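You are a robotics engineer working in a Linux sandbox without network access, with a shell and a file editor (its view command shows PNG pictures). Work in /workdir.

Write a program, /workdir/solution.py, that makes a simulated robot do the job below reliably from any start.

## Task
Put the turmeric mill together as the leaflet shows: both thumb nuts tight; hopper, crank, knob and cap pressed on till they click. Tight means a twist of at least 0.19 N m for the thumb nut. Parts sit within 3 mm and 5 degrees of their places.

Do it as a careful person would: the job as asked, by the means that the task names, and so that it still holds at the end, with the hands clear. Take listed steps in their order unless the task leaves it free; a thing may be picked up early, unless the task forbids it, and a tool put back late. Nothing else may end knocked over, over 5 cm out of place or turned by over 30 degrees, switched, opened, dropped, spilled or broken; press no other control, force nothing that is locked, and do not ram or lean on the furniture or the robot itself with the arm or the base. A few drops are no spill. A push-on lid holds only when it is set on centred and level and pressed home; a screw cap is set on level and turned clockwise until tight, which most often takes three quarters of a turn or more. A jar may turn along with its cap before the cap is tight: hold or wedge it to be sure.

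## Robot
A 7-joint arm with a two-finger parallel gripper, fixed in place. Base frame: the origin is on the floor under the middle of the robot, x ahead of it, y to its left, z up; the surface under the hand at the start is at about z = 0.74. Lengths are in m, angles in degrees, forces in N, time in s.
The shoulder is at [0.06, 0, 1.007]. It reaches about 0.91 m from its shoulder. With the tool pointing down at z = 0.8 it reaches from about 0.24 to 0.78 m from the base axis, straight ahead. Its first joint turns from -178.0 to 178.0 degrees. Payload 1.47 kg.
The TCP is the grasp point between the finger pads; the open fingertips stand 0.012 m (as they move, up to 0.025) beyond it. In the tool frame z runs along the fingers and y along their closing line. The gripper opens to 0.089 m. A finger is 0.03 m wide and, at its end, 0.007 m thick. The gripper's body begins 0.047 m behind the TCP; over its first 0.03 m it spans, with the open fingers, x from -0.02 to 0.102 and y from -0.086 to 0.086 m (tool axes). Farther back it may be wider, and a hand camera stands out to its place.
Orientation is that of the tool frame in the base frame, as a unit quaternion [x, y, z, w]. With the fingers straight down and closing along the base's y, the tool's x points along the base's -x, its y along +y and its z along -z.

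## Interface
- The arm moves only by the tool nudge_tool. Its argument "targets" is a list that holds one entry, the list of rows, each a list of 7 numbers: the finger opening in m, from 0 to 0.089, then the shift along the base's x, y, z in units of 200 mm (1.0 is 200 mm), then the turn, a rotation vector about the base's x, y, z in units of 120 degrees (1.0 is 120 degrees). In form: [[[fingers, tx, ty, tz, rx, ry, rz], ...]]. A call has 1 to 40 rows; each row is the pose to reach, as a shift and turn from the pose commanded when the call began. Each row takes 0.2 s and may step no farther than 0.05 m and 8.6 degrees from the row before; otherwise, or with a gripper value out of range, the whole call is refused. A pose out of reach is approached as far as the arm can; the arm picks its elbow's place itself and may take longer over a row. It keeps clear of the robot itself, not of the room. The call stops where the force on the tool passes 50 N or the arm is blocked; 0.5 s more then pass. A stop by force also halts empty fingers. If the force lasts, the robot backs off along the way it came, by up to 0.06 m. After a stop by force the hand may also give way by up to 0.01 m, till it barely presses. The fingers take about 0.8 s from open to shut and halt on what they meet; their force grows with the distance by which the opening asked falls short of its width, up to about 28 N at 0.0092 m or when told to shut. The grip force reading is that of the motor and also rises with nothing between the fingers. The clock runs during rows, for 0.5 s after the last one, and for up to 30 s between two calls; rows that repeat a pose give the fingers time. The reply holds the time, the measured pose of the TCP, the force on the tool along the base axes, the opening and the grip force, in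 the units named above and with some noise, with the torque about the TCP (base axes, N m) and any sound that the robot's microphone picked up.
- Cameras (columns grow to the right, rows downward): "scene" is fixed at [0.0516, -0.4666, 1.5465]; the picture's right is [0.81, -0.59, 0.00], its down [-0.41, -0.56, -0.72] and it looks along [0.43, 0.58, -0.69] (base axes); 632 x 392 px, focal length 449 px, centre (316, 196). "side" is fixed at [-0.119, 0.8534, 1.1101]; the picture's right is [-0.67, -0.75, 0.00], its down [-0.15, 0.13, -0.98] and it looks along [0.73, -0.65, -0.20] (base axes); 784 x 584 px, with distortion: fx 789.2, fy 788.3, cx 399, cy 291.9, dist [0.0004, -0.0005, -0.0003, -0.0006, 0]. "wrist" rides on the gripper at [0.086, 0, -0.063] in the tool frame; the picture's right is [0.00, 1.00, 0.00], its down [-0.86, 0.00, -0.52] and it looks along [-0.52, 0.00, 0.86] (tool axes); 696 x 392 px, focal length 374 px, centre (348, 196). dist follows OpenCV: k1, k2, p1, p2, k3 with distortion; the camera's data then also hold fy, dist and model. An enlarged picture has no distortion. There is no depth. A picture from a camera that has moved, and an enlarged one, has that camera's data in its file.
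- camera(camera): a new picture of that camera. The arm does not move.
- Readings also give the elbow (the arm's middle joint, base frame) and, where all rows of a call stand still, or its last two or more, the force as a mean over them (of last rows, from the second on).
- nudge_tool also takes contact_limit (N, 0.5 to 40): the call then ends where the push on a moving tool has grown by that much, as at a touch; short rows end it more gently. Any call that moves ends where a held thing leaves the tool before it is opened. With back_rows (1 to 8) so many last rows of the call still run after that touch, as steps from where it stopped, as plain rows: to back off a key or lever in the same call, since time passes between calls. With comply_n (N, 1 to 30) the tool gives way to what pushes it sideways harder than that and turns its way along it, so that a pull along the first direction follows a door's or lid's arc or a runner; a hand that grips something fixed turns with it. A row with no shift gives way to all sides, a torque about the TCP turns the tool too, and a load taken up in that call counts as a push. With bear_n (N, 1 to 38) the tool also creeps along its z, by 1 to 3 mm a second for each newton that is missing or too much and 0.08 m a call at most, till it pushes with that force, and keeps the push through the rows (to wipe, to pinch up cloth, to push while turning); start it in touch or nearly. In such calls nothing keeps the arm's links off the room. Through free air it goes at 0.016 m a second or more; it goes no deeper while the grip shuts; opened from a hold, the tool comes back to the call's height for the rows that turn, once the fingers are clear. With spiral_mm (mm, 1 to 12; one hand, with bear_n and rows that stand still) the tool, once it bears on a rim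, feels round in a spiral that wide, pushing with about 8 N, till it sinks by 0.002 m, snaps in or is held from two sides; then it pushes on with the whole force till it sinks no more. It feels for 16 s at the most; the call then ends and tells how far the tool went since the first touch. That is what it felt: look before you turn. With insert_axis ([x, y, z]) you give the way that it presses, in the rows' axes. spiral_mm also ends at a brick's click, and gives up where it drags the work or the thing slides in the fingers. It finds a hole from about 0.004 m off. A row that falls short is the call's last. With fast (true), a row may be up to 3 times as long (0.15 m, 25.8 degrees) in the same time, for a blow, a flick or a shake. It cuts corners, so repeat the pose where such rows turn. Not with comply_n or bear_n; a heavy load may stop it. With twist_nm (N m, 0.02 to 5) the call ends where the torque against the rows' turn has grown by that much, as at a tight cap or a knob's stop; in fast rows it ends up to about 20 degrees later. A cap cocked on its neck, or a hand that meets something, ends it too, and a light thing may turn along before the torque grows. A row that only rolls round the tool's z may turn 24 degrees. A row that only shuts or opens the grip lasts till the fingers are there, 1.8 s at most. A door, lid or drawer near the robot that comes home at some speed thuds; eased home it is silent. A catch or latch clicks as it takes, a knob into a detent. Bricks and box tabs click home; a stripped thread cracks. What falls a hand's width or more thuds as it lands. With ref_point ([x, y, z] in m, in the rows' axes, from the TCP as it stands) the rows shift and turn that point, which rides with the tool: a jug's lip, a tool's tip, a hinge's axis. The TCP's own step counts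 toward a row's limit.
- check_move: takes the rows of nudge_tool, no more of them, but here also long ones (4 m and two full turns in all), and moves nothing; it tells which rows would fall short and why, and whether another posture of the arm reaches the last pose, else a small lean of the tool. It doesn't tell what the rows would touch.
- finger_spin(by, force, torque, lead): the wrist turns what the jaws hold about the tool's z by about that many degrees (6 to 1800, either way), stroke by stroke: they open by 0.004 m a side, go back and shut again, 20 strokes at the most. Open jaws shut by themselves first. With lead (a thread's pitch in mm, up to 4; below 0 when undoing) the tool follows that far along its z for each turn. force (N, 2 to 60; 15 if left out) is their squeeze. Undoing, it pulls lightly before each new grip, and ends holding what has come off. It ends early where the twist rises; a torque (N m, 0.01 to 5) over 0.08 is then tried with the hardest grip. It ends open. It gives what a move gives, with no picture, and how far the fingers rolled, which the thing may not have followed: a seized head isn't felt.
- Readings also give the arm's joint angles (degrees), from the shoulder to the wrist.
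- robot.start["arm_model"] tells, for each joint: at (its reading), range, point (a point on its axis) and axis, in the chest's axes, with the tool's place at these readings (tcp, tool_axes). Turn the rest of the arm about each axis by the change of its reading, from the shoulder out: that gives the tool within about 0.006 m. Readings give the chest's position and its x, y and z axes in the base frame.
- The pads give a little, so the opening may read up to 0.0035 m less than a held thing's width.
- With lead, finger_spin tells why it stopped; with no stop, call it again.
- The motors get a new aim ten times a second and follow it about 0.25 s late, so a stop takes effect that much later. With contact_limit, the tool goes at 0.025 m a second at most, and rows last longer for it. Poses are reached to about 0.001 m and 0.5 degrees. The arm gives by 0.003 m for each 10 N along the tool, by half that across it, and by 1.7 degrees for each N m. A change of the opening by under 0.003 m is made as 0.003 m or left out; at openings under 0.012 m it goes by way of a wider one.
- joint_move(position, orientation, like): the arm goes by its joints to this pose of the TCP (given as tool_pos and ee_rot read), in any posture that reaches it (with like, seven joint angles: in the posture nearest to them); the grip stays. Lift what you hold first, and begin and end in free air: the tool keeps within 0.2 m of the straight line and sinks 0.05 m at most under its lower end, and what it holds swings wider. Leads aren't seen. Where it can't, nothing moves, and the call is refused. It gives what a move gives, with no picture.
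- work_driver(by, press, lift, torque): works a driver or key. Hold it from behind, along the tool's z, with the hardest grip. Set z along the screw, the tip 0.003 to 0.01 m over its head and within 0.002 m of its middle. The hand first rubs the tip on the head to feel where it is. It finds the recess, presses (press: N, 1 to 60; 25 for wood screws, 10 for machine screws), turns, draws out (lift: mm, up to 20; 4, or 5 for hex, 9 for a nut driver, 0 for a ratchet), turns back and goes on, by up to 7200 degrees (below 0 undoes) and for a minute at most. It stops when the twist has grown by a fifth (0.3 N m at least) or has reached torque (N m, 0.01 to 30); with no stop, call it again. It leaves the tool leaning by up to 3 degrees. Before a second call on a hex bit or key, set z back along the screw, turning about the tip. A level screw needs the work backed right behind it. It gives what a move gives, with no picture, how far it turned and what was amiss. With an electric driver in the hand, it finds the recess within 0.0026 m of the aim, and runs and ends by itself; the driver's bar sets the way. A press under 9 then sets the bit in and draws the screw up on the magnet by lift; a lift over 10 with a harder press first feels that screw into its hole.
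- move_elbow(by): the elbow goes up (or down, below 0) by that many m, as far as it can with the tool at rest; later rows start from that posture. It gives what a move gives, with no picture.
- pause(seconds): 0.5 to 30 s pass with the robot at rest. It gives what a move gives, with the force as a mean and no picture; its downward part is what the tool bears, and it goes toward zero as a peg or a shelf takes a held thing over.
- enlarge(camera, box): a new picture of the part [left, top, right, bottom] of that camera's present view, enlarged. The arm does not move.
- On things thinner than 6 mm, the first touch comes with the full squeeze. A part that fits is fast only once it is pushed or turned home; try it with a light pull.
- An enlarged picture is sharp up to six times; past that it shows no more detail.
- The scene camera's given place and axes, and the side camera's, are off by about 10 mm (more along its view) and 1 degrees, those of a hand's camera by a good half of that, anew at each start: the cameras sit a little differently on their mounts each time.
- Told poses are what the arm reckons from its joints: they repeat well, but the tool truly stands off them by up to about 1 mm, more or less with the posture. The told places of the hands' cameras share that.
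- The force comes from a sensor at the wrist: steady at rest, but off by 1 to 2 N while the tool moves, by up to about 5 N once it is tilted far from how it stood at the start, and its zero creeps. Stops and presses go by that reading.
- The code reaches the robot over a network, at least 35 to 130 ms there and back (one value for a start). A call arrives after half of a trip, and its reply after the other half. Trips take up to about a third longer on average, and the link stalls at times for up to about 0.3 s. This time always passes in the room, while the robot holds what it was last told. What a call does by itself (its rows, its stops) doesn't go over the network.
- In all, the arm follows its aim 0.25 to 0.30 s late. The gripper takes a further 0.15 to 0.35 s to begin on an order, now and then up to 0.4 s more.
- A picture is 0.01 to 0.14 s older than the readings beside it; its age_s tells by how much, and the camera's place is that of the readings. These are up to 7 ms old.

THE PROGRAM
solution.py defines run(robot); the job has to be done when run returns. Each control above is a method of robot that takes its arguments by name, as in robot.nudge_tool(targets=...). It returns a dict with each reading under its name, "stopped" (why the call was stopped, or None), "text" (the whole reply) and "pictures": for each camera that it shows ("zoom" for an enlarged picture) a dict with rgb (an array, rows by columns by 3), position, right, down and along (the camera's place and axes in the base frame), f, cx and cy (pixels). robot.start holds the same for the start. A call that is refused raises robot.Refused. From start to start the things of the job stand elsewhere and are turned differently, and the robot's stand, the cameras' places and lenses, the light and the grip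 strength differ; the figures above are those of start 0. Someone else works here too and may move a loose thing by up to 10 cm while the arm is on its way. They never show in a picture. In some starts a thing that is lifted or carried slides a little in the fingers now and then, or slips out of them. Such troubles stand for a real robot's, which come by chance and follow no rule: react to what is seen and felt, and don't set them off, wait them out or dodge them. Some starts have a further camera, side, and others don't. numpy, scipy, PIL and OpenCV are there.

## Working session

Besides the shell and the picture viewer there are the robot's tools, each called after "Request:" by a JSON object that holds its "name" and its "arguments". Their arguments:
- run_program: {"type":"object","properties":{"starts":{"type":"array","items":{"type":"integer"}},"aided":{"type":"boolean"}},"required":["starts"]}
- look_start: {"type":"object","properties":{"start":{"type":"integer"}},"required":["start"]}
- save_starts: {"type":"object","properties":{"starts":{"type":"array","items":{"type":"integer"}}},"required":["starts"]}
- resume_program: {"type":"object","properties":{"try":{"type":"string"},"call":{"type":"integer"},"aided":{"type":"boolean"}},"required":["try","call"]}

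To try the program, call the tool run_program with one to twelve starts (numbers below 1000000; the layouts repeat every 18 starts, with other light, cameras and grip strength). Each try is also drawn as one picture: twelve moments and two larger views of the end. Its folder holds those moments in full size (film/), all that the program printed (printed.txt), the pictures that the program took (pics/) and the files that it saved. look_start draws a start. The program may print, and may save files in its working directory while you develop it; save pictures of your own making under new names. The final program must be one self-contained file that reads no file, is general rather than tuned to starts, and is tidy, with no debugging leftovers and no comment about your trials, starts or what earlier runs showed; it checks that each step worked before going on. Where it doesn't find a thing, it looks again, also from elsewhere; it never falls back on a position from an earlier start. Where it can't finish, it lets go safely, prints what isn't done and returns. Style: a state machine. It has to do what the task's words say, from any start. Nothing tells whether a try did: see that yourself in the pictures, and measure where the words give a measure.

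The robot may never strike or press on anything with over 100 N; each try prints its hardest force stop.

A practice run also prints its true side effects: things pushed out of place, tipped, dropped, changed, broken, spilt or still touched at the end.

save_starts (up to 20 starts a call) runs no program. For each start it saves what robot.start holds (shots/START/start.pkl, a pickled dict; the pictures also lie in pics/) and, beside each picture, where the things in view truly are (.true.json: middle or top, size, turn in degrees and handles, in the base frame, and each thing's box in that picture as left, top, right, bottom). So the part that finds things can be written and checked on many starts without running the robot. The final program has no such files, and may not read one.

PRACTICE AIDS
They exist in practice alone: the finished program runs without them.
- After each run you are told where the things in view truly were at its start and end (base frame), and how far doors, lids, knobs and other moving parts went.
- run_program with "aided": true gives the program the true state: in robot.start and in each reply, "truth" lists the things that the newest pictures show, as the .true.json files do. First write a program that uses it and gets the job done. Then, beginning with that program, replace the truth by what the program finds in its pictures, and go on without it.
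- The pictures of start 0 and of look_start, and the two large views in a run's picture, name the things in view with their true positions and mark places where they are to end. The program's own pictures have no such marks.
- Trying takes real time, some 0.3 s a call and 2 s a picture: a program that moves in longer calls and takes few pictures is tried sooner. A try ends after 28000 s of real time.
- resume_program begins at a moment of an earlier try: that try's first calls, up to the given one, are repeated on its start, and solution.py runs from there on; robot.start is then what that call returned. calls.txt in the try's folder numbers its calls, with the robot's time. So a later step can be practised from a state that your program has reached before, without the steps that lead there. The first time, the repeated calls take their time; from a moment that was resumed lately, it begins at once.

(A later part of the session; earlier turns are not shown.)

View /workdir/pics/m1.png

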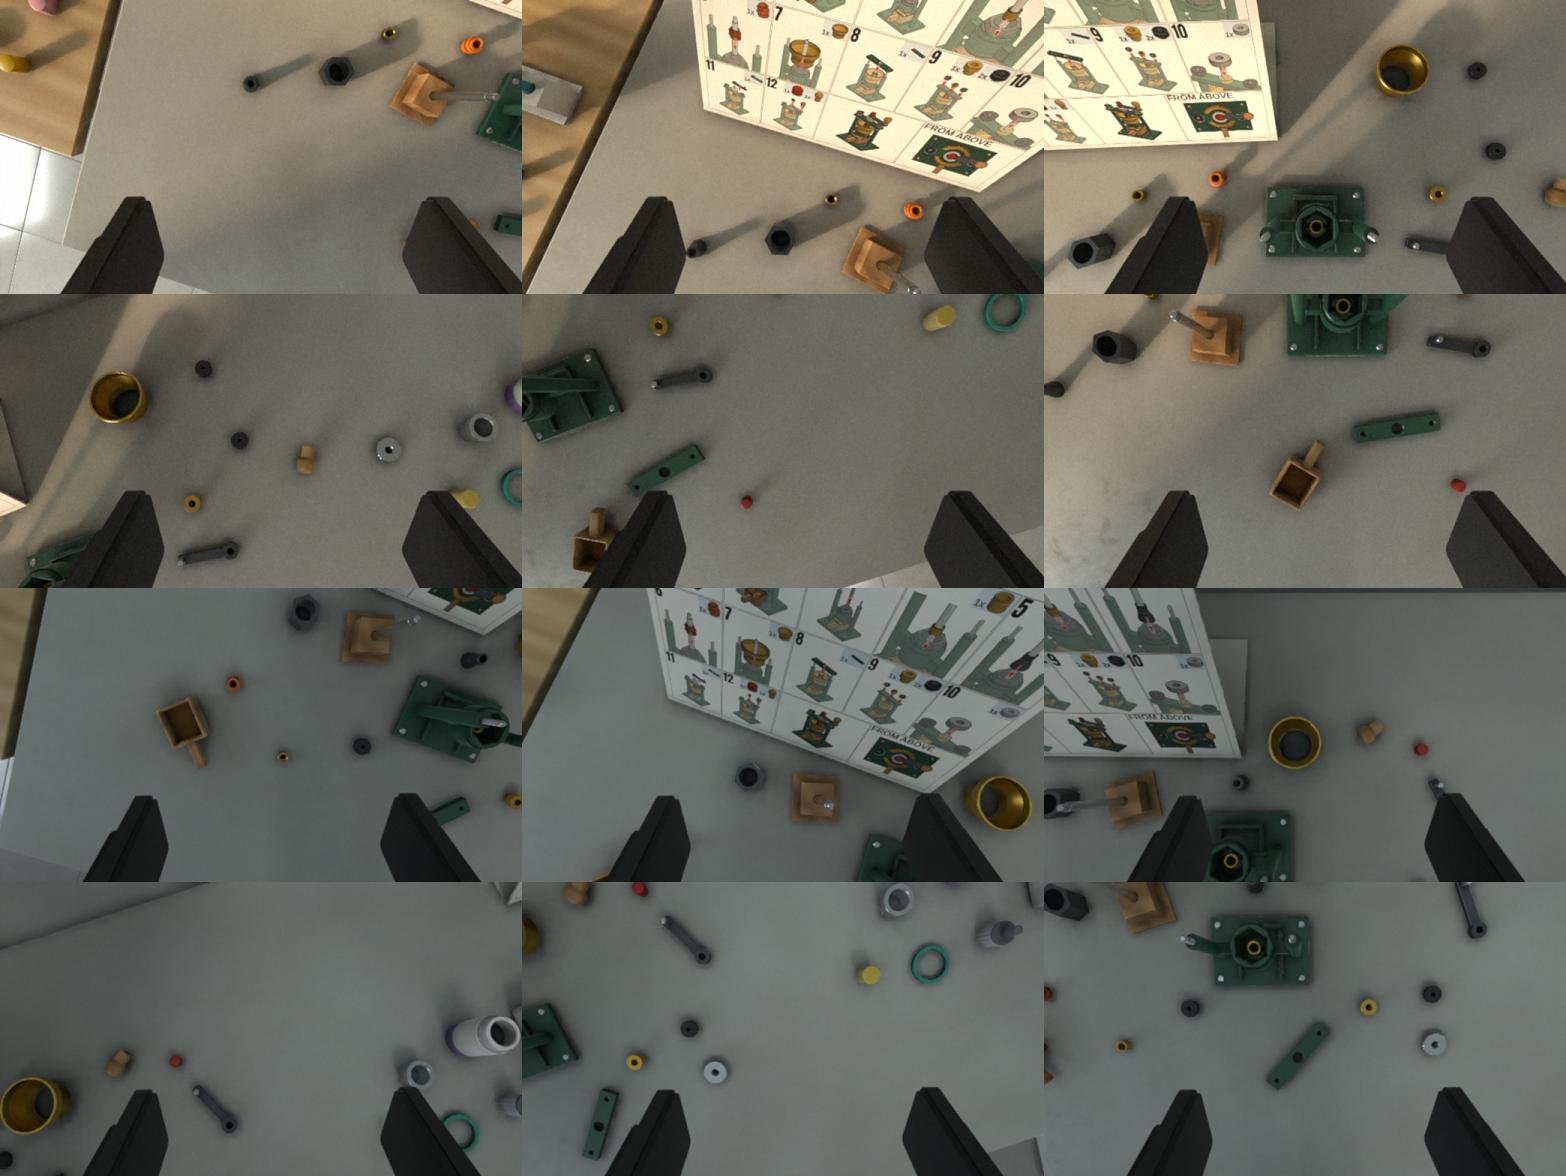

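```bash
cd /workdir && ls && ls dev && cat dev/p0_head.py dev/p1_shapes.py dev/p2_parts.py
```

```text
dev
pics
runs
shots
solution.py
start0
__pycache__
build.py
lib0.py
m_mill.py
m_parts.py
meas.py
mont.py
mount0.pkl
p0_head.py
p1_shapes.py
p2_parts.py
p3_vision.py
p4_arm.py
x_survey.py
x_t.py
x_views.py
x_views2.py
"""Puts the turmeric mill together as its leaflet shows.

The hand camera does the seeing: drawn shapes are fitted to the edges in its pictures.
A state machine takes the parts in the leaflet's order: find, pick, fit, check.
"""
import math
from dataclasses import dataclass, field

import cv2
import numpy as np
from scipy.spatial.transform import Rotation

MM = 0.001
TABLE_Z = 0.74
UP = np.array([0.0, 0.0, 1.0])


# ---------------------------------------------------------------- geometry

def unit(v):
    return v / (np.linalg.norm(v, axis=-1, keepdims=True) + 1e-12)


def wrap(angle, period=360.0):
    return (angle + period / 2) % period - period / 2


def turn(vector):
    """The rotation matrix of a rotation vector in degrees."""
    return Rotation.from_rotvec(np.asarray(vector, float), degrees=True).as_matrix()


def turn_vector(matrix):
    return Rotation.from_matrix(matrix).as_rotvec(degrees=True)


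def heading(v):
    return math.degrees(math.atan2(v[1], v[0]))


def level(angle):
    """The level unit vector with this heading."""
    return np.array([math.cos(math.radians(angle)), math.sin(math.radians(angle)), 0.0])


def angle_between(a, b):
    return math.degrees(math.atan2(np.linalg.norm(np.cross(a, b)), np.dot(a, b)))


class Pose:
    """A place p and an attitude R."""

    def __init__(self, p=(0, 0, 0), R=None):
        self.p = np.array(p, float)
        self.R = np.eye(3) if R is None else np.array(R, float)

    def __matmul__(self, other):
        return Pose(self.p + self.R @ other.p, self.R @ other.R)

    def inverse(self):
        return Pose(-self.R.T @ self.p, self.R.T)

    def outer(self, points):
        return np.asarray(points) @ self.R.T + self.p

    def inner(self, points):
        return (np.asarray(points) - self.p) @ self.R

    def shifted(self, by):
        return Pose(self.p + by, self.R)

    def turned(self, vector, about=None):
        about = self.p if about is None else about
        R = turn(vector)
        return Pose(about + R @ (self.p - about), R @ self.R)

    def towards(self, other, share):
        step = turn_vector(other.R @ self.R.T)
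        return Pose(self.p + share * (other.p - self.p), turn(share * step) @ self.R)

    def gap(self, other):
        """Distance and angle to another pose."""
        return np.linalg.norm(other.p - self.p), np.linalg.norm(turn_vector(other.R @ self.R.T))

    @property
    def axis(self):
        return self.R[:, 2]

    @property
    def yaw(self):
        return heading(self.R[:, 0])


def upright(p, yaw=0.0):
    return Pose(p, turn([0, 0, yaw]))


# ---------------------------------------------------------------- shapes (given in mm)

class Turned:
    """A round piece: (z, radius) pairs from the bottom up. A cut takes material away."""

    def __init__(self, profile, at=(0, 0), cut=False):
        self.z, self.r = np.array(profile, float).T * MM
        self.at, self.cut = np.array([*at, 0.0]) * MM, cut
        self.low = self.at + [-self.r.max(), -self.r.max(), self.z[0]]
        self.high = self.at + [self.r.max(), self.r.max(), self.z[-1]]

    def depth(self, P):
        z = P[..., 2]
        side = np.interp(z, self.z, self.r) - np.hypot(P[..., 0] - self.at[0], P[..., 1] - self.at[1])
        return np.minimum(side, np.minimum(z - self.z[0], self.z[-1] - z))

    def edges(self, eye, step):
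        for z, r in zip(self.z, self.r):
            a = np.linspace(0, 2 * np.pi, max(10, int(2 * np.pi * r / step)), endpoint=False)
            out = np.c_[np.cos(a), np.sin(a), 0 * a]
            yield self.at + z * UP + r * out, np.cross(UP, out)
        if self.cut:
            return
        e = eye - self.at
        for z0, r0, z1, r1 in zip(self.z, self.r, self.z[1:], self.r[1:]):
            if z1 - z0 < 1.2 * MM:
                continue
            cosine = (r0 + (r1 - r0) / (z1 - z0) * (e[2] - z0)) / (math.hypot(e[0], e[1]) + 1e-9)
            if abs(cosine) < 1:
                for side in (-1, 1):
                    out = level(heading(e) + side * math.degrees(math.acos(cosine)))
                    yield line_points(self.at + z0 * UP + r0 * out, self.at + z1 * UP + r1 * out, step)


class Prism:
    """A convex outline, its corners anticlockwise, drawn up from z0 to z1."""

    def __init__(self, corners, z0, z1, cut=False):
        self.corners = np.c_[np.array(corners, float) * MM, np.zeros(len(corners))]
        self.z0, self.z1, self.cut = z0 * MM, z1 * MM, cut
        self.normals = unit(np.cross(np.roll(self.corners, -1, 0) - self.corners, UP))
        self.offsets = (self.normals * self.corners).sum(1)
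        self.low, self.high = self.corners.min(0) + self.z0 * UP, self.corners.max(0) + self.z1 * UP

    def depth(self, P):
        depth = np.minimum(P[..., 2] - self.z0, self.z1 - P[..., 2])
        for normal, offset in zip(self.normals, self.offsets):
            depth = np.minimum(depth, offset - P[..., 0] * normal[0] - P[..., 1] * normal[1])
        return depth

    def edges(self, eye, step):
        for a, b in zip(self.corners, np.roll(self.corners, -1, 0)):
            yield line_points(a + self.z0 * UP, b + self.z0 * UP, step)
            yield line_points(a + self.z1 * UP, b + self.z1 * UP, step)
            yield line_points(a + self.z0 * UP, a + self.z1 * UP, step)


def line_points(a, b, step):
    count = max(1, round(np.linalg.norm(b - a) / step))
    share = (np.arange(count)[:, None] + 0.5) / count
    return a + share * (b - a), np.tile(unit(b - a), (count, 1))


def box(x0, x1, y0, y1, z0, z1, cut=False):
    return Prism([(x0, y0), (x1, y0), (x1, y1), (x0, y1)], z0, z1, cut)


def hexagon(flats, z0, z1, cut=False):
    return Prism([flats / math.sqrt(3) * level(30 + 60 * k)[:2] for k in range(6)], z0, z1, cut)


def bore(radius, z0, z1, at=(0, 0)):
    return Turned([(z0, radius), (z1, radius)], at, cut=True)


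class Shape:
    """A solid made of pieces."""

    def __init__(self, *pieces):
        self.pieces = pieces
        self.low = np.min([piece.low for piece in pieces], 0)
        self.high = np.max([piece.high for piece in pieces], 0)
        self.middle = (self.low + self.high) / 2
        self.size = float((self.high - self.low).max())

    def contains(self, P, margin):
        """Which points lie deeper in the material than margin (or near it, if that is negative)."""
        P = np.asarray(P)
        found = np.zeros(P.shape[:-1], bool)
        near = ((P > self.low + min(margin, 0)) & (P < self.high - min(margin, 0))).all(-1)
        Q = P[near]
        inside = np.zeros(len(Q), bool)
        for piece in self.pieces:
            if not piece.cut:
                inside |= piece.depth(Q) > margin
        for piece in self.pieces:
            if piece.cut:
                inside &= piece.depth(Q) < -margin
        found[near] = inside
        return found

    def hides(self, P, eye):
        """Which points the solid hides from the eye."""
        rays = unit(eye - P)
        with np.errstate(divide="ignore", invalid="ignore"):
            ends = np.stack([(self.low - P) / rays, (self.high - P) / rays])
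        first = np.maximum(np.nanmax(ends.min(0), 1), 0.3 * MM)
        last = np.nanmin(ends.max(0), 1)
        through = np.flatnonzero(last > first)
        share = np.linspace(0, 1, 48) ** 1.6
        along = first[through, None] + (last - first)[through, None] * share
        hidden = np.zeros(len(P), bool)
        hidden[through] = self.contains(P[through, None] + along[..., None] * rays[through, None], 0.1 * MM).any(1)
        return hidden

    def edges(self, eye, step):
        """Points on the edges that the eye sees, and the edges' directions."""
        parts = [edge for piece in self.pieces for edge in piece.edges(eye, step)]
        P, T = np.vstack([p for p, _ in parts]), np.vstack([t for _, t in parts])
        seen = ~self.hides(P, eye)
        return P[seen], T[seen]


# ---------------------------------------------------------------- the mill and its parts
# The mill's axes, as the leaflet's reader sees it: x to the right, y to the back, z up from the table.

POST_X = 50


def mill_shape():
    pieces = [box(-68.6, 68.6, -47.4, 47.4, 0.8, 9.8), box(-31, 31, 31.4, 36, 9.8, 21.8),
              Turned([(53.9, 27), (80, 27), (80, 24.5), (87.1, 24.5), (88, 23.6)]),
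              hexagon(37, 62, 87.2, cut=True), hexagon(39, 87.9, 88, cut=True),
              bore(5.35, 66.3, 66.4), bore(7.35, 66.3, 66.4)]
    for side in (-1, 1):
        pieces += [Turned([(9.8, 8), (133.6, 8), (133.6, 3), (157, 3), (158, 2)], (side * POST_X, 0)),
                   box(side * 28.8 - 2.1, side * 28.8 + 2.1, -39.5, 31.4, 9.8, 17.3),
                   box(side * 34.5 - 8.5, side * 34.5 + 8.5, -6.8, 6.8, 57, 72.9)]
        pieces += [Turned([(9.8, 4.1), (10.6, 4.1)], (side * 59.2, y)) for y in (-37.1, 37.1)]
    return Shape(*pieces)


def tube(profile, radius):
    return Shape(Turned(profile), bore(radius, profile[0][0], profile[-1][0]))


MILL = mill_shape()
HOLDER = Shape(box(-34, 34, -34, 34, 0, 4), box(-21.5, 21.5, -21.5, 21.5, 4, 29.3), bore(6, 4, 29.3))
SHAPES = {
    "ring burr": Shape(hexagon(36, 0, 34), bore(13.4, 0, 34)),
    "scoop": Shape(box(-25.5, 25.5, -30.6, 30.6, 0.4, 33.6), box(-21.6, 21.6, -26.7, 26.7, 5, 33.6, cut=True),
                   box(-6.3, 6.3, -71.2, -30.6, 13.3, 26)),
    "spindle": Shape(Turned([(0, 4), (1, 5), (119.5, 5), (119.5, 3.5), (128, 3.5), (129, 2.5)])),
    "spacer": tube([(0.3, 8), (11.7, 8)], 5.35),
    "cone burr": tube([(0, 12.2), (16, 8), (27, 8)], 5.35),
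    "auger": Shape(Turned([(0, 7.9), (20, 7.9)]), Turned([(3, 10.5), (16.5, 10.5)]), bore(5.8, 0, 20)),
    "hopper": Shape(Turned([(0, 28), (16.5, 28), (35, 37), (43.7, 37)]),
                    Turned([(0, 24.9), (16.5, 24.9), (33, 34.1), (43.7, 34.1)], cut=True)),
    "bridge": Shape(box(-61.9, 61.9, -12.9, 12.9, 0.2, 9.7), bore(8.25, 0.2, 9.7),
                    bore(3.35, 0.2, 9.7, (-POST_X, 0)), bore(3.35, 0.2, 9.7, (POST_X, 0))),
    "bush": tube([(0, 7.8), (9, 7.8), (9, 11.5), (17.9, 11.5)], 5.35),
    "thumb nut": tube([(0, 7.5), (5, 7.5), (5, 12.7), (13.8, 12.7)], 3.45),
    "fineness ring": tube([(0.3, 17.6), (10.2, 17.6), (11, 17)], 5.5),
    "crank": Shape(Turned([(0.2, 11), (11.7, 11)]), box(9, 73.9, -6.9, 6.9, 0.6, 7.6), bore(5.3, 0.2, 11.7),
                   Turned([(7.6, 4), (23.2, 4), (24.2, 3)], (66, 0))),
    "cap": Shape(Turned([(0, 9), (12, 9), (14.6, 7.7)])),
    "knob": Shape(Turned([(0, 9), (15.3, 9), (21, 13), (30.2, 13), (35, 10.3), (38, 5.5)]), bore(4.7, 0, 15)),
}
```

```bash
cd /workdir && cat dev/p3_vision.py dev/p4_arm.py dev/meas.py dev/x_survey.py dev/build.py dev/mont.py; nproc; free -g
```

```text
# ---------------------------------------------------------------- seeing

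class View:
    """A picture with its camera. The camera's x is right, its y down, its z ahead."""

    def __init__(self, picture, mount):
        axes = np.array([picture["right"], picture["down"], picture["along"]]).T
        self.told = Pose(picture["position"], Rotation.from_matrix(axes).as_matrix())
        self.mount = mount
        self.f, self.centre = picture["f"], np.array([picture["cx"], picture["cy"]]) - 0.5
        self.rgb = np.ascontiguousarray(picture["rgb"])
        self.extent = np.array(self.rgb.shape[1::-1])
        self.tones = cv2.GaussianBlur(np.log(self.rgb.astype(np.float32) + 20), (0, 0), 0.8)

    @property
    def camera(self):
        return self.told @ self.mount

    def project(self, P, camera=None):
        Q = (camera or self.camera).inner(P)
        return self.centre + self.f * Q[..., :2] / np.maximum(Q[..., 2:], 1e-3)

    def rays(self, pixels):
        Q = (np.asarray(pixels, float) - self.centre) / self.f
        return np.concatenate([Q, np.ones_like(Q[..., :1])], -1) @ self.camera.R.T

    def at_height(self, pixels, z):
        rays, eye = self.rays(pixels), self.camera.p
        return eye + rays * (z - eye[2]) / np.minimum(rays[..., 2:], -1e-3)

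    def pixel_size(self, point):
        return max(self.camera.inner(point)[2], 0.02) / self.f

    def shows(self, pixels, margin=2):
        return ((pixels > margin) & (pixels < self.extent - 1 - margin)).all(-1)

    def sample(self, image, pixels):
        pixels = np.asarray(pixels, np.float32)
        flat = pixels.reshape(len(pixels), -1, 2)
        values = cv2.remap(image, flat, None, cv2.INTER_LINEAR, borderMode=cv2.BORDER_REPLICATE)
        return values.reshape(pixels.shape[:-1] + image.shape[2:])


class Outline:
    """The edges of a shape that one view should show."""

    def __init__(self, view, shape, pose, screens=(), count=60):
        self.view = view
        eye = view.camera.p
        step = max(shape.size / count, 2.5 * view.pixel_size(pose.outer(shape.middle)))
        P, T = shape.edges(pose.inner(eye), step)
        self.total = len(P)
        seen = view.shows(view.project(pose.outer(P)), 3)
        for screen, place in screens:
            seen &= ~screen.hides(place.inner(pose.outer(P)), place.inner(eye))
        self.P, self.T = P[seen], T[seen]

    def pixels(self, pose):
        """Where the edge points fall, and the directions across the edges."""
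        pixels = self.view.project(pose.outer(self.P))
        along = unit(self.view.project(pose.outer(self.P + 0.1 * MM * self.T)) - pixels)
        return pixels, along[:, ::-1] * [-1, 1]

    def slopes(self, pose, reach):
        """How fast the picture changes across each edge, up to reach pixels to either side."""
        pixels, across = self.pixels(pose)
        steps = np.arange(-reach - 1, reach + 2)
        line = pixels[:, None] + steps[:, None] * across[:, None]
        beside = across[:, None, ::-1] * [-1, 1]
        tones = sum(self.view.sample(self.view.tones, line + k * beside) for k in (-1.5, 0, 1.5)) / 3
        return pixels, across, np.linalg.norm(tones[:, 2:] - tones[:, :-2], axis=2) / 2

    def match(self, pose, reach):
        """For each edge point the likeliest edge of the picture: its pixel, normal and weight."""
        pixels, across, slope = self.slopes(pose, int(reach) + 2)
        steps = np.arange(slope.shape[1] - 2) - (int(reach) + 1)
        left, mid, right = slope[:, :-2], slope[:, 1:-1], slope[:, 2:]
        strength = np.where((mid > left) & (mid >= right), np.clip(mid - EDGE_NOISE, 0, None), 0)
        strength = strength / (strength + EDGE_CLEAR)
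        best = (strength * np.exp(-2 * (steps / reach) ** 2)).argmax(1)
        pick = np.arange(len(best)), best
        bend = np.minimum(left[pick] - 2 * mid[pick] + right[pick], -1e-9)
        offset = steps[best] + np.clip(0.5 * (left[pick] - right[pick]) / bend, -0.5, 0.5)
        return pixels + offset[:, None] * across, across, strength[pick]


EDGE_NOISE = 0.012
EDGE_CLEAR = 0.03


def settle(misses, count, weights, scales, stiffness=None, offset=None):
    """A few robust Gauss-Newton steps on count numbers; misses(x) gives the residuals."""
    x = np.zeros(count)
    r0 = misses(x)
    J = np.stack([(misses(0.01 * e) - r0) / 0.01 for e in np.eye(count)], 1)
    stiffness = np.full(count, 1e-3) if stiffness is None else stiffness
    offset = np.zeros(count) if offset is None else offset
    for _ in range(5):
        w = weights / (1 + ((r0 + J @ x) / scales) ** 2) ** 2
        x = -np.linalg.solve(J.T @ (w[:, None] * J) + np.diag(stiffness), J.T @ (w * r0) + stiffness * offset)
    return x


# ---------------------------------------------------------------- the arm

FINGERS_DOWN = np.diag([-1.0, 1.0, -1.0])
WIDE_OPEN = 0.089
TOLD_CAMERA = Pose([0.0862, 0, -0.0632], turn([0, -31.13, 0]) @ turn([0, 0, 90]))


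def tool_attitude(yaw, lean=0.0):
    """Fingers down with the camera toward yaw + 180; a positive lean lifts the camera's side."""
    return turn([0, 0, yaw]) @ turn([0, lean, 0]) @ FINGERS_DOWN


def tip_length(opening):
    """How far the fingertips stand beyond the TCP."""
    return math.sqrt(0.055 ** 2 - (opening / 2 - 0.009) ** 2) - 0.030


def tilt_and_yaw(R):
    """Splits a tool attitude into a turn about the vertical and a tilt that follows it."""
    hinge = np.cross(-UP, R[:, 2])
    tilt = unit(hinge) * angle_between(-UP, R[:, 2])
    return tilt, heading((turn(-tilt) @ R @ FINGERS_DOWN)[:, 0])


class Kinematics:
    """Tells which poses the arm reaches, and where its links then are."""

    def __init__(self, start):
        model = start["arm_model"]
        chest = np.array(start["chest position"])
        self.at = np.radians(model["at"])
        self.low, self.high = np.radians(model["range"]).T
        self.points = np.array(model["point"]) + chest
        self.axes = unit(np.array(model["axis"]))
        self.tool = Pose(model["tcp"] + chest, Rotation.from_matrix(np.array(model["tool_axes"]).T).as_matrix())
        self.shoulder = self.points[1]

    def forward(self, q):
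        """The tool's pose, and a point and the axis of each joint."""
        turns = Rotation.from_rotvec(self.axes * (q - self.at)[:, None]).as_matrix()
        R, t = np.eye(3), np.zeros(3)
        points, axes = np.empty((7, 3)), np.empty((7, 3))
        for k in range(7):
            points[k], axes[k] = R @ self.points[k] + t, R @ self.axes[k]
            R = R @ turns[k]
            t = points[k] - R @ self.points[k]
        return Pose(t, R) @ self.tool, points, axes

    def solve(self, goal):
        """Joint angles in degrees with the elbow up, or None where the pose is out of reach."""
        wrist = goal.p - 0.247 * goal.axis - self.shoulder
        if not 0.2 < np.linalg.norm(wrist) < 0.73:
            return None
        azimuth = heading(wrist)
        q = np.radians([azimuth, 10, 0, 90, 0, 75, wrap(azimuth - 180 - tilt_and_yaw(goal.R)[1])])
        moving = [0, 1, 3, 4, 5, 6]
        for _ in range(25):
            pose, points, axes = self.forward(q)
            miss = np.r_[goal.p - pose.p, 0.2 * np.radians(turn_vector(goal.R @ pose.R.T))]
            if np.linalg.norm(miss) < 0.3 * MM:
                q[6] = wrap(q[6], 2 * np.pi)
                inside = ((q > self.low + 0.03) & (q < self.high - 0.03)).all()
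                return np.degrees(q) if inside and q[3] < math.radians(155) else None
            J = np.vstack([np.cross(axes, pose.p - points).T, 0.2 * axes.T])[:, moving]
            step = np.linalg.solve(J.T @ J + 1e-5 * np.eye(6), J.T @ miss)
            q[moving] += step * min(1.0, 0.5 / np.abs(step).max())
        return None

    def links(self, joints):
        """Points along the forearm and the wrist."""
        pose, points, axes = self.forward(np.radians(joints))
        bend = points[4] + axes[4] * np.dot(points[3] - points[4], axes[4])
        chain = [points[3], bend, points[4], points[6] - 0.097 * pose.axis, points[6]]
        return np.vstack([line_points(a, b, 0.025)[0] for a, b in zip(chain, chain[1:])])


class Arm:
    """Moves and pictures. Every move is reckoned from the measured pose."""

    def __init__(self, robot):
        self.robot = robot
        self.reading = robot.start
        self.opening = WIDE_OPEN
        self.kinematics = Kinematics(robot.start)
        self.mount = Pose()
        self.offsets = []
        self.lens = self.view(robot.start["pictures"]["wrist"])

    @property
    def read_pose(self):
        return Pose(self.reading["tool_pos"], Rotation.from_quat(self.reading["ee_rot"]).as_matrix())

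    @property
    def pose(self):
        """The tool's pose, without the steady offset between its reading and the camera's."""
        offset = np.median(self.offsets, 0)
        return self.read_pose.shifted(offset[:3]).turned(offset[3:])

    @property
    def joints(self):
        return np.array(self.reading["joint angles"])

    @property
    def width(self):
        return self.reading["grip_width"]

    @property
    def force(self):
        return np.array(self.reading["wrist_force"])

    @property
    def hand_camera(self):
        """The camera's pose in the tool's frame."""
        return TOLD_CAMERA @ self.mount

    def call(self, control, **arguments):
        self.reading = getattr(self.robot, control)(**arguments)
        return self.reading["stopped"]

    def send(self, poses, **options):
        """Runs through the poses, one a row. Returns why it stopped, if it did."""
        origin = self.pose
        for first in range(0, len(poses), 40):
            batch = poses[first:first + 40]
            rows = [[self.opening, *(pose.p - origin.p) / 0.2, *turn_vector(pose.R @ origin.R.T) / 120] for pose in batch]
            if self.call("nudge_tool", targets=[np.array(rows).tolist()], **options):
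                break
            origin = batch[-1]
        return self.reading["stopped"]

    def line(self, goal, step=0.03, rest=1, **options):
        """Goes straight to a pose."""
        return self.send(straight(self.pose, goal, step) + [goal] * rest, **options)

    def shift(self, by, **options):
        return self.line(self.pose.shifted(by), **options)

    def stand(self, rows=2, **options):
        return self.send([self.pose] * rows, **options)

    def set_opening(self, opening):
        self.opening = float(np.clip(opening, 0.0, WIDE_OPEN))
        self.stand(3)

    def swing(self, goal, joints):
        """Goes to a pose by the joints, in free air."""
        offset = np.median(self.offsets, 0)
        goal = goal.shifted(-offset[:3]).turned(-offset[3:])
        return self.call("joint_move", position=goal.p.tolist(), like=joints.tolist(),
                         orientation=Rotation.from_matrix(goal.R).as_quat().tolist())

    def view(self, picture):
        view = View(picture, self.mount)
        tool, read = view.told @ TOLD_CAMERA.inverse(), self.read_pose
        self.offsets.append(np.r_[tool.p - read.p, turn_vector(tool.R @ read.R.T)])
        return view

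    def look(self, point=None, span=None):
        """A picture from the hand; with a point, enlarged so that it is span high there."""
        if point is not None:
            Q = (self.pose @ self.hand_camera).inner(point)
            half = max(self.lens.f * span / Q[2] / 2, self.lens.extent[1] / 12) * self.lens.extent / self.lens.extent[1]
            if half[1] < 0.45 * self.lens.extent[1]:
                middle = np.clip(self.lens.centre + self.lens.f * Q[:2] / Q[2], half, self.lens.extent - half)
                frame = [int(round(edge)) for edge in (*(middle - half), *(middle + half))]
                return self.view(self.robot.enlarge(camera="wrist", box=frame)["pictures"]["zoom"])
        return self.view(self.robot.camera(camera="wrist")["pictures"]["wrist"])

    def facing(self, point, distance, R, row=0.0):
        """The tool pose from which the camera sees a point; row is its angle below the picture's middle."""
        sight = distance * np.array([0, math.sin(math.radians(row)), math.cos(math.radians(row))])
        return Pose(point - R @ self.hand_camera.outer(sight), R)


def straight(start, goal, step):
    distance, angle = start.gap(goal)
    count = max(1, math.ceil(distance / step), math.ceil(angle / 8))
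    return [start.towards(goal, k / count) for k in range(1, count + 1)]

import sys,pickle; sys.path.insert(0,'/workdir/dev')
import build; exec(build.source())
def overlay(view,items,scale=1):
    im=cv2.resize(view.rgb,None,fx=scale,fy=scale,interpolation=cv2.INTER_CUBIC)
    im=(255*(im/255.)**0.7).astype(np.uint8)
    for sh,pose,*scr in items:
        o=Outline(view,sh,pose,scr[0] if scr else ())
        for u in (o.pixels(pose)[0]+.5)*scale-.5: cv2.circle(im,(int(round(u[0]*16)),int(round(u[1]*16))),12,(255,0,255),-1,cv2.LINE_AA,4)
    return im
def save(name,ims,cols):
    H=max(i.shape[0] for i in ims);W=max(i.shape[1] for i in ims)
    M=np.zeros((H*((len(ims)+cols-1)//cols),W*cols,3),np.uint8)
    for k,i in enumerate(ims): M[k//cols*H:k//cols*H+i.shape[0],k%cols*W:k%cols*W+i.shape[1]]=i
    cv2.imwrite('/workdir/pics/'+name+'.png',M[:,:,::-1])
def tri(views,pix):
    A=np.zeros((3,3));b=np.zeros(3)
    for v,u in zip(views,pix):
        d=unit(v.rays(np.array(u)));M=np.eye(3)-np.outer(d,d);A+=M;b+=M@v.camera.p
    X=np.linalg.solve(A,b);return X,[np.round(v.project(X)-u,1) for v,u in zip(views,pix)]
def alledges(sh,eye,step):
    parts=[e for pc in sh.pieces for e in pc.edges(eye,step)]
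    return np.vstack([p for p,_ in parts]),np.vstack([t for _,t in parts])
def dimfit(views,make,dims,pose,mount=None,reaches=(4,3,2,1.5,1,1,.7,.7),free='xyw',fixed=(),count=70,posestiff=1e-3):
    names=[k for k in dims if k not in fixed]
    def place(x): 
        d=dict(zip(free,x)); return pose.turned([d.get('u',0),d.get('v',0),d.get('w',0)]).shifted(MM*np.array([d.get('x',0),d.get('y',0),d.get('z',0)]))
    for reach in reaches:
        sh=make(**dims); Js=[];rs=[];ws=[];ss=[]
        for v in views:
            eye=pose.inner(v.camera.p); ps=v.pixel_size(pose.outer(sh.middle)); step=max(sh.size/count,2.5*ps)*1.0137
            P,T=alledges(sh,eye,step); seen=~sh.hides(P,eye)&v.shows(v.project(pose.outer(P)),3)
            if seen.sum()<10: continue
            o=Outline.__new__(Outline);o.view=v;o.P=P[seen];o.T=T[seen]
            rp=max(reach*MM/ps,2); q,n,w=o.match(pose,rp)
            f=lambda PP,po,cam=None:((v.project(po.outer(PP),cam)-q)*n).sum(1)
            r=f(o.P,pose); J=[(f(o.P,place(.01*e))-r)/.01 for e in np.eye(len(free))]
            for k in names:
                P2=alledges(make(**{**dims,k:dims[k]+1e-4}),eye,step)[0]
                J.append((f(P2[seen],pose)-r)/1e-4 if len(P2)==len(P) else 0*r)
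            if mount is not None:
                J+=[(f(o.P,pose,v.camera@Pose(.01*MM*e[:3],turn(.01*e[3:])))-r)/.01 for e in np.eye(6)]
            Js.append(np.array(J).T);rs.append(r);ws.append(w);ss.append(0*r+rp/2.5)
        J=np.vstack(Js);r=np.concatenate(rs);w0=np.concatenate(ws);s=np.concatenate(ss);x=np.zeros(J.shape[1])
        st=np.r_[np.full(len(free),posestiff),np.full(len(names),10.),np.full(0 if mount is None else 6,.1)]
        for _ in range(5):
            w=w0/(1+((r+J@x)/s)**2)**2; x=-np.linalg.solve(J.T@(w[:,None]*J)+np.diag(st),J.T@(w*r))
        pose=place(x[:len(free)])
        for k,d in zip(names,x[len(free):]): dims[k]+=d
        if mount is not None:
            m=mount@Pose(MM*x[-6:-3],turn(x[-3:])); mount.p,mount.R=m.p,m.R
        e=r+J@x
    print('rms px',np.sqrt((w*e*e).sum()/w.sum()).round(2),'pose',pose.p.round(4),round(pose.yaw,2),{k:round(float(v),2) for k,v in dims.items()})
    if mount is not None: print('mount',(mount.p/MM).round(2),turn_vector(mount.R).round(3))
    return pose

import pickle
def dump(v,arm): return dict(rgb=v.rgb,position=v.told.p,right=v.told.R[:,0],down=v.told.R[:,1],along=v.told.R[:,2],f=v.f,cx=v.centre[0]+.5,cy=v.centre[1]+.5,tp=arm.pose.p,tR=arm.pose.R)
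def run(robot):
    arm=Arm(robot); out=[];log=[]
    for x,y,yaw,lean in [(0.5,0.38,-160,20),(0.76,0.36,-160,40),(0.78,0.03,-180,40),(0.76,-0.28,-200,40),(0.5,-0.26,-200,20),(0.5,0.06,-180,20)]:
        goal=arm.facing(np.array([x,y,TABLE_Z]),0.43,tool_attitude(yaw,lean))
        q=arm.kinematics.solve(goal)
        if q is None: log.append(f'no {x} {y}'); continue
        arm.swing(goal,q); arm.stand(1)
        out.append(dump(arm.look(),arm)); log.append(f'{goal.p.round(3)} {q.round()} {np.round(arm.offsets[-1],4)}')
    pickle.dump(out,open('survey.pkl','wb')); open('log.txt','w').write('\n'.join(log))
import glob,sys,re
def source(extra=()):
    return ''.join(open(f).read() for f in sorted(glob.glob('/workdir/dev/p[0-9]*_*.py'))+list(extra))
if __name__=='__main__':
    open('/workdir/solution.py','w').write(source(sys.argv[1:]))
import sys
from PIL import Image, ImageDraw
# usage: mont.py out cols scale crop(0/1) files...
out,cols,sc,crop=sys.argv[1],int(sys.argv[2]),float(sys.argv[3]),int(sys.argv[4]); fs=sys.argv[5:]
ims=[]
for f in fs:
    im=Image.open(f).convert('RGB')
    if crop: w,h=im.size; im=im.crop(((w-h)//2,0,(w+h)//2,h))
    im=im.resize((int(im.width*sc),int(im.height*sc)),Image.LANCZOS); ImageDraw.Draw(im).text((3,3),f.split('/')[-1][:-4],fill=(255,255,0)); ims.append(im)
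W=max(i.width for i in ims);H=max(i.height for i in ims)
M=Image.new('RGB',(W*cols,H*((len(ims)+cols-1)//cols)))
for k,im in enumerate(ims): M.paste(im,((k%cols)*W,(k//cols)*H))
M.save(out)
2
               total        used        free      shared  buff/cache   available
Mem:               3           0           3           0           0           3
Swap:              0           0           0
```

View /workdir/start0/pics/000_scene.png

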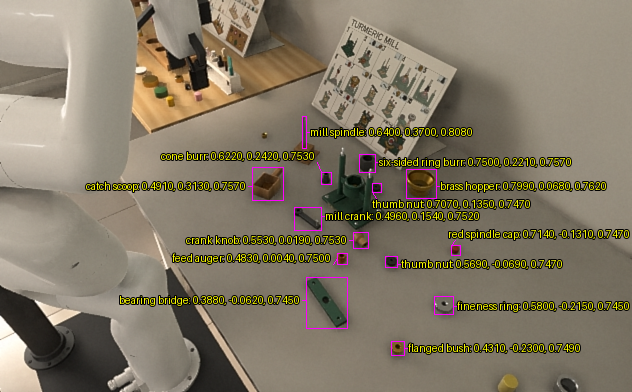

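```bash
cd /workdir && cat start0/pics/000_scene.json | head -c 1500; echo; ls shots/0 shots/0/pics; python3 -c "
import json
d=json.load(open('shots/0/pics/000_scene.true.json'))
for t in (d if isinstance(d,list) else d['things']): print(t)
" | cut -c1-260; ls runs runs/010_start0 runs/010_start0/pics; cat dev/m_mill.py
```

```text
{"position": [0.0516, -0.4666, 1.5465], "right": [0.8068, -0.5908, 0.0], "down": [-0.4079, -0.5571, -0.7234], "along": [0.4274, 0.5836, -0.6904], "f": 449.2, "cx": 316.0, "cy": 196.0, "age_s": 0.065}
shots/0:
pics
start.pkl

shots/0/pics:
000_scene.json
000_scene.png
000_scene.true.json
000_side.json
000_side.png
000_side.true.json
000_wrist.json
000_wrist.png
000_wrist.true.json
{'name': 'catch scoop', 'centre': [0.491, 0.313, 0.757], 'size': [0.052, 0.102, 0.034], 'yaw': 116.0, 'tilt': 0, 'foot_top_z': [0.74, 0.774], 'box': [252, 167, 283, 200]}
{'name': 'six-sided ring burr', 'centre': [0.75, 0.221, 0.757], 'size': [0.036, 0.042, 0.034], 'yaw': 54.0, 'tilt': 0, 'foot_top_z': [0.74, 0.774], 'box': [359, 154, 375, 172]}
{'name': 'mill spindle', 'centre': [0.64, 0.37, 0.808], 'size': [0.01, 0.01, 0.129], 'yaw': -66.0, 'tilt': 0, 'foot_top_z': [0.744, 0.873], 'box': [302, 116, 306, 148]}
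{'name': 'brass spacer', 'centre': [0.593, 0.512, 0.746], 'size': [0.016, 0.016, 0.012], 'yaw': -42.0, 'tilt': 0, 'foot_top_z': [0.74, 0.752]}
{'name': 'cone burr', 'centre': [0.622, 0.242, 0.753], 'size': [0.025, 0.025, 0.027], 'yaw': 93.0, 'tilt': 0, 'foot_top_z': [0.74, 0.767], 'box': [321, 172, 331, 184]}
{'name': 'feed auger', 'centre': [0.483, 0.004, 0.75], 'size': [0.021, 0.021, 0.02], 'yaw': 173.0, 'tilt': 0, 'foot_top_z': [0.74, 0.76], 'box': [337, 253, 347, 264]}
{'name': 'bearing bridge', 'centre': [0.388, -0.062, 0.745], 'size': [0.124, 0.026, 0.01], 'yaw': 84.0, 'tilt': 0, 'foot_top_z': [0.74, 0.75], 'box': [306, 277, 347, 328]}
{'name': 'flanged bush', 'centre': [0.431, -0.23, 0.749], 'size': [0.023, 0.023, 0.018], 'yaw': 44.0, 'tilt': 0, 'foot_top_z': [0.74, 0.758], 'box': [391, 341, 404, 355]}
{'name': 'fineness ring', 'centre': [0.58, -0.215, 0.745], 'size': [0.036, 0.036, 0.011], 'yaw': 170.0, 'tilt': 0, 'foot_top_z': [0.74, 0.751], 'box': [434, 296, 453, 314]}
{'name': 'brass hopper', 'centre': [0.799, 0.068, 0.762], 'size': [0.074, 0.074, 0.044], 'yaw': 54.0, 'tilt': 0, 'foot_top_z': [0.74, 0.784], 'box': [406, 169, 436, 198]}
{'name': 'thumb nut', 'centre': [0.707, 0.135, 0.747], 'size': [0.026, 0.026, 0.014], 'yaw': -96.0, 'tilt': 0, 'foot_top_z': [0.74, 0.754], 'box': [372, 183, 381, 192]}
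{'name': 'thumb nut', 'centre': [0.569, -0.069, 0.747], 'size': [0.026, 0.026, 0.014], 'yaw': 69.0, 'tilt': 0, 'foot_top_z': [0.74, 0.754], 'box': [385, 256, 397, 267]}
{'name': 'mill crank', 'centre': [0.496, 0.154, 0.752], 'size': [0.085, 0.022, 0.024], 'yaw': -82.0, 'tilt': 0, 'foot_top_z': [0.74, 0.764], 'box': [294, 207, 321, 230]}
{'name': 'crank knob', 'centre': [0.553, 0.019, 0.753], 'size': [0.026, 0.026, 0.038], 'yaw': -95.0, 'tilt': 90, 'foot_top_z': [0.74, 0.766], 'box': [353, 232, 368, 248]}
{'name': 'red spindle cap', 'centre': [0.714, -0.131, 0.747], 'size': [0.018, 0.018, 0.015], 'yaw': 6.0, 'tilt': 0, 'foot_top_z': [0.74, 0.755], 'box': [451, 245, 460, 255]}
runs:
002_start0
003_start0
004_start0
005_start0
006_start0
007_start0
008_start0
009_start0
010_start0
010_start1
010_start12
010_start15
010_start2
010_start3
010_start4
010_start6
010_start7
010_start9

runs/010_start0:
calls.txt
film
film.png
log.txt
pics
printed.txt
solution.py
survey.pkl

runs/010_start0/pics:
000_scene.json
000_scene.png
000_side.json
000_side.png
000_wrist.json
000_wrist.png
003_wrist.json
003_wrist.png
007_wrist.json
007_wrist.png
010_wrist.json
010_wrist.png
014_wrist.json
014_wrist.png
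017_wrist.json
017_wrist.png
021_wrist.json
021_wrist.png
exec(open('/workdir/dev/meas.py').read())
D=pickle.load(open('/workdir/runs/007_start0/out.pkl','rb'))
m=Pose(np.array([0.2,-0.9,8.9])*MM,turn([-.57,.75,.25]))
D2=pickle.load(open('/workdir/runs/008_start0/out.pkl','rb')); V=[View(p,m) for p in D2['mill']+D['mill'][::2]+D['millz'][::2]]
def mill(bx,by,bz,px,pr,pz,sz,sr,hr,h0,h1,nr,h2,fl,flz,sx,sy,scr,scz,r0,r1,ry0,ry1,rz,bk,bkz,ay,a0,a1,br,bi,bt,cr):
    P=[box(-bx,bx,-by,by,0,bz),Turned([(h0,hr),(h1,hr),(h1,nr),(h2-1,nr),(h2,nr-1)]),hexagon(fl,flz,h2-1,True),hexagon(fl+2,h2-.1,h2,True),box(-r1,r1,ry1,bk,bz,bkz)]
    for s in (-1,1):
        P+=[Turned([(bz,pr),(pz,pr),(pz,sr),(sz-1,sr),(sz,sr-1)],(s*px,0)),box(*sorted((s*r0,s*r1)),ry0,ry1,bz,rz),box(*sorted((s*(hr-1),s*(px-pr+1))),-ay,ay,a0,a1)]
        P+=[Turned([(bz,scr),(scz,scr)],(s*sx,y)) for y in (-sy,sy)]
    P+=[bore(bi,bt-.1,bt),bore(br,bt-.1,bt),bore(cr,flz-.1,flz)]
    return Shape(*P)
dims=dict(bx=69,by=47.3,bz=10,px=50,pr=8,pz=134.5,sz=159,sr=3,hr=27,h0=55,h1=81,nr=24.5,h2=88,fl=36.7,flz=63,sx=59.3,sy=37.3,scr=4,scz=11.2,r0=27,r1=30.6,ry0=-40,ry1=33,rz=18.4,bk=37,bkz=22,ay=7,a0=57.5,a1=74,br=7.2,bi=5.5,bt=66,cr=13)
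pose=upright([0.619,0.124,0.74],-90)
pose=dimfit(V,mill,dims,pose,m,reaches=(3,2,2,1.5,1.5,1,1,.7,.7,.5),free='xyzw')
save('m1',[overlay(V[k],[(mill(**dims),pose)]) for k in (3,8,14,18,23,22)],2)
pickle.dump((m.p,m.R),open('/workdir/dev/mount0.pkl','wb'))
for v in V[:14]:
    d=dict(dims); import io,contextlib
    with contextlib.redirect_stdout(io.StringIO()): p=dimfit([v],mill,d,pose,None,reaches=(1,.7),free='xyzuvw',fixed=list(dims))
    print(((p.outer([0,0,.1])-pose.outer([0,0,.1]))/MM).round(2),turn_vector(p.R@pose.R.T).round(2))
```

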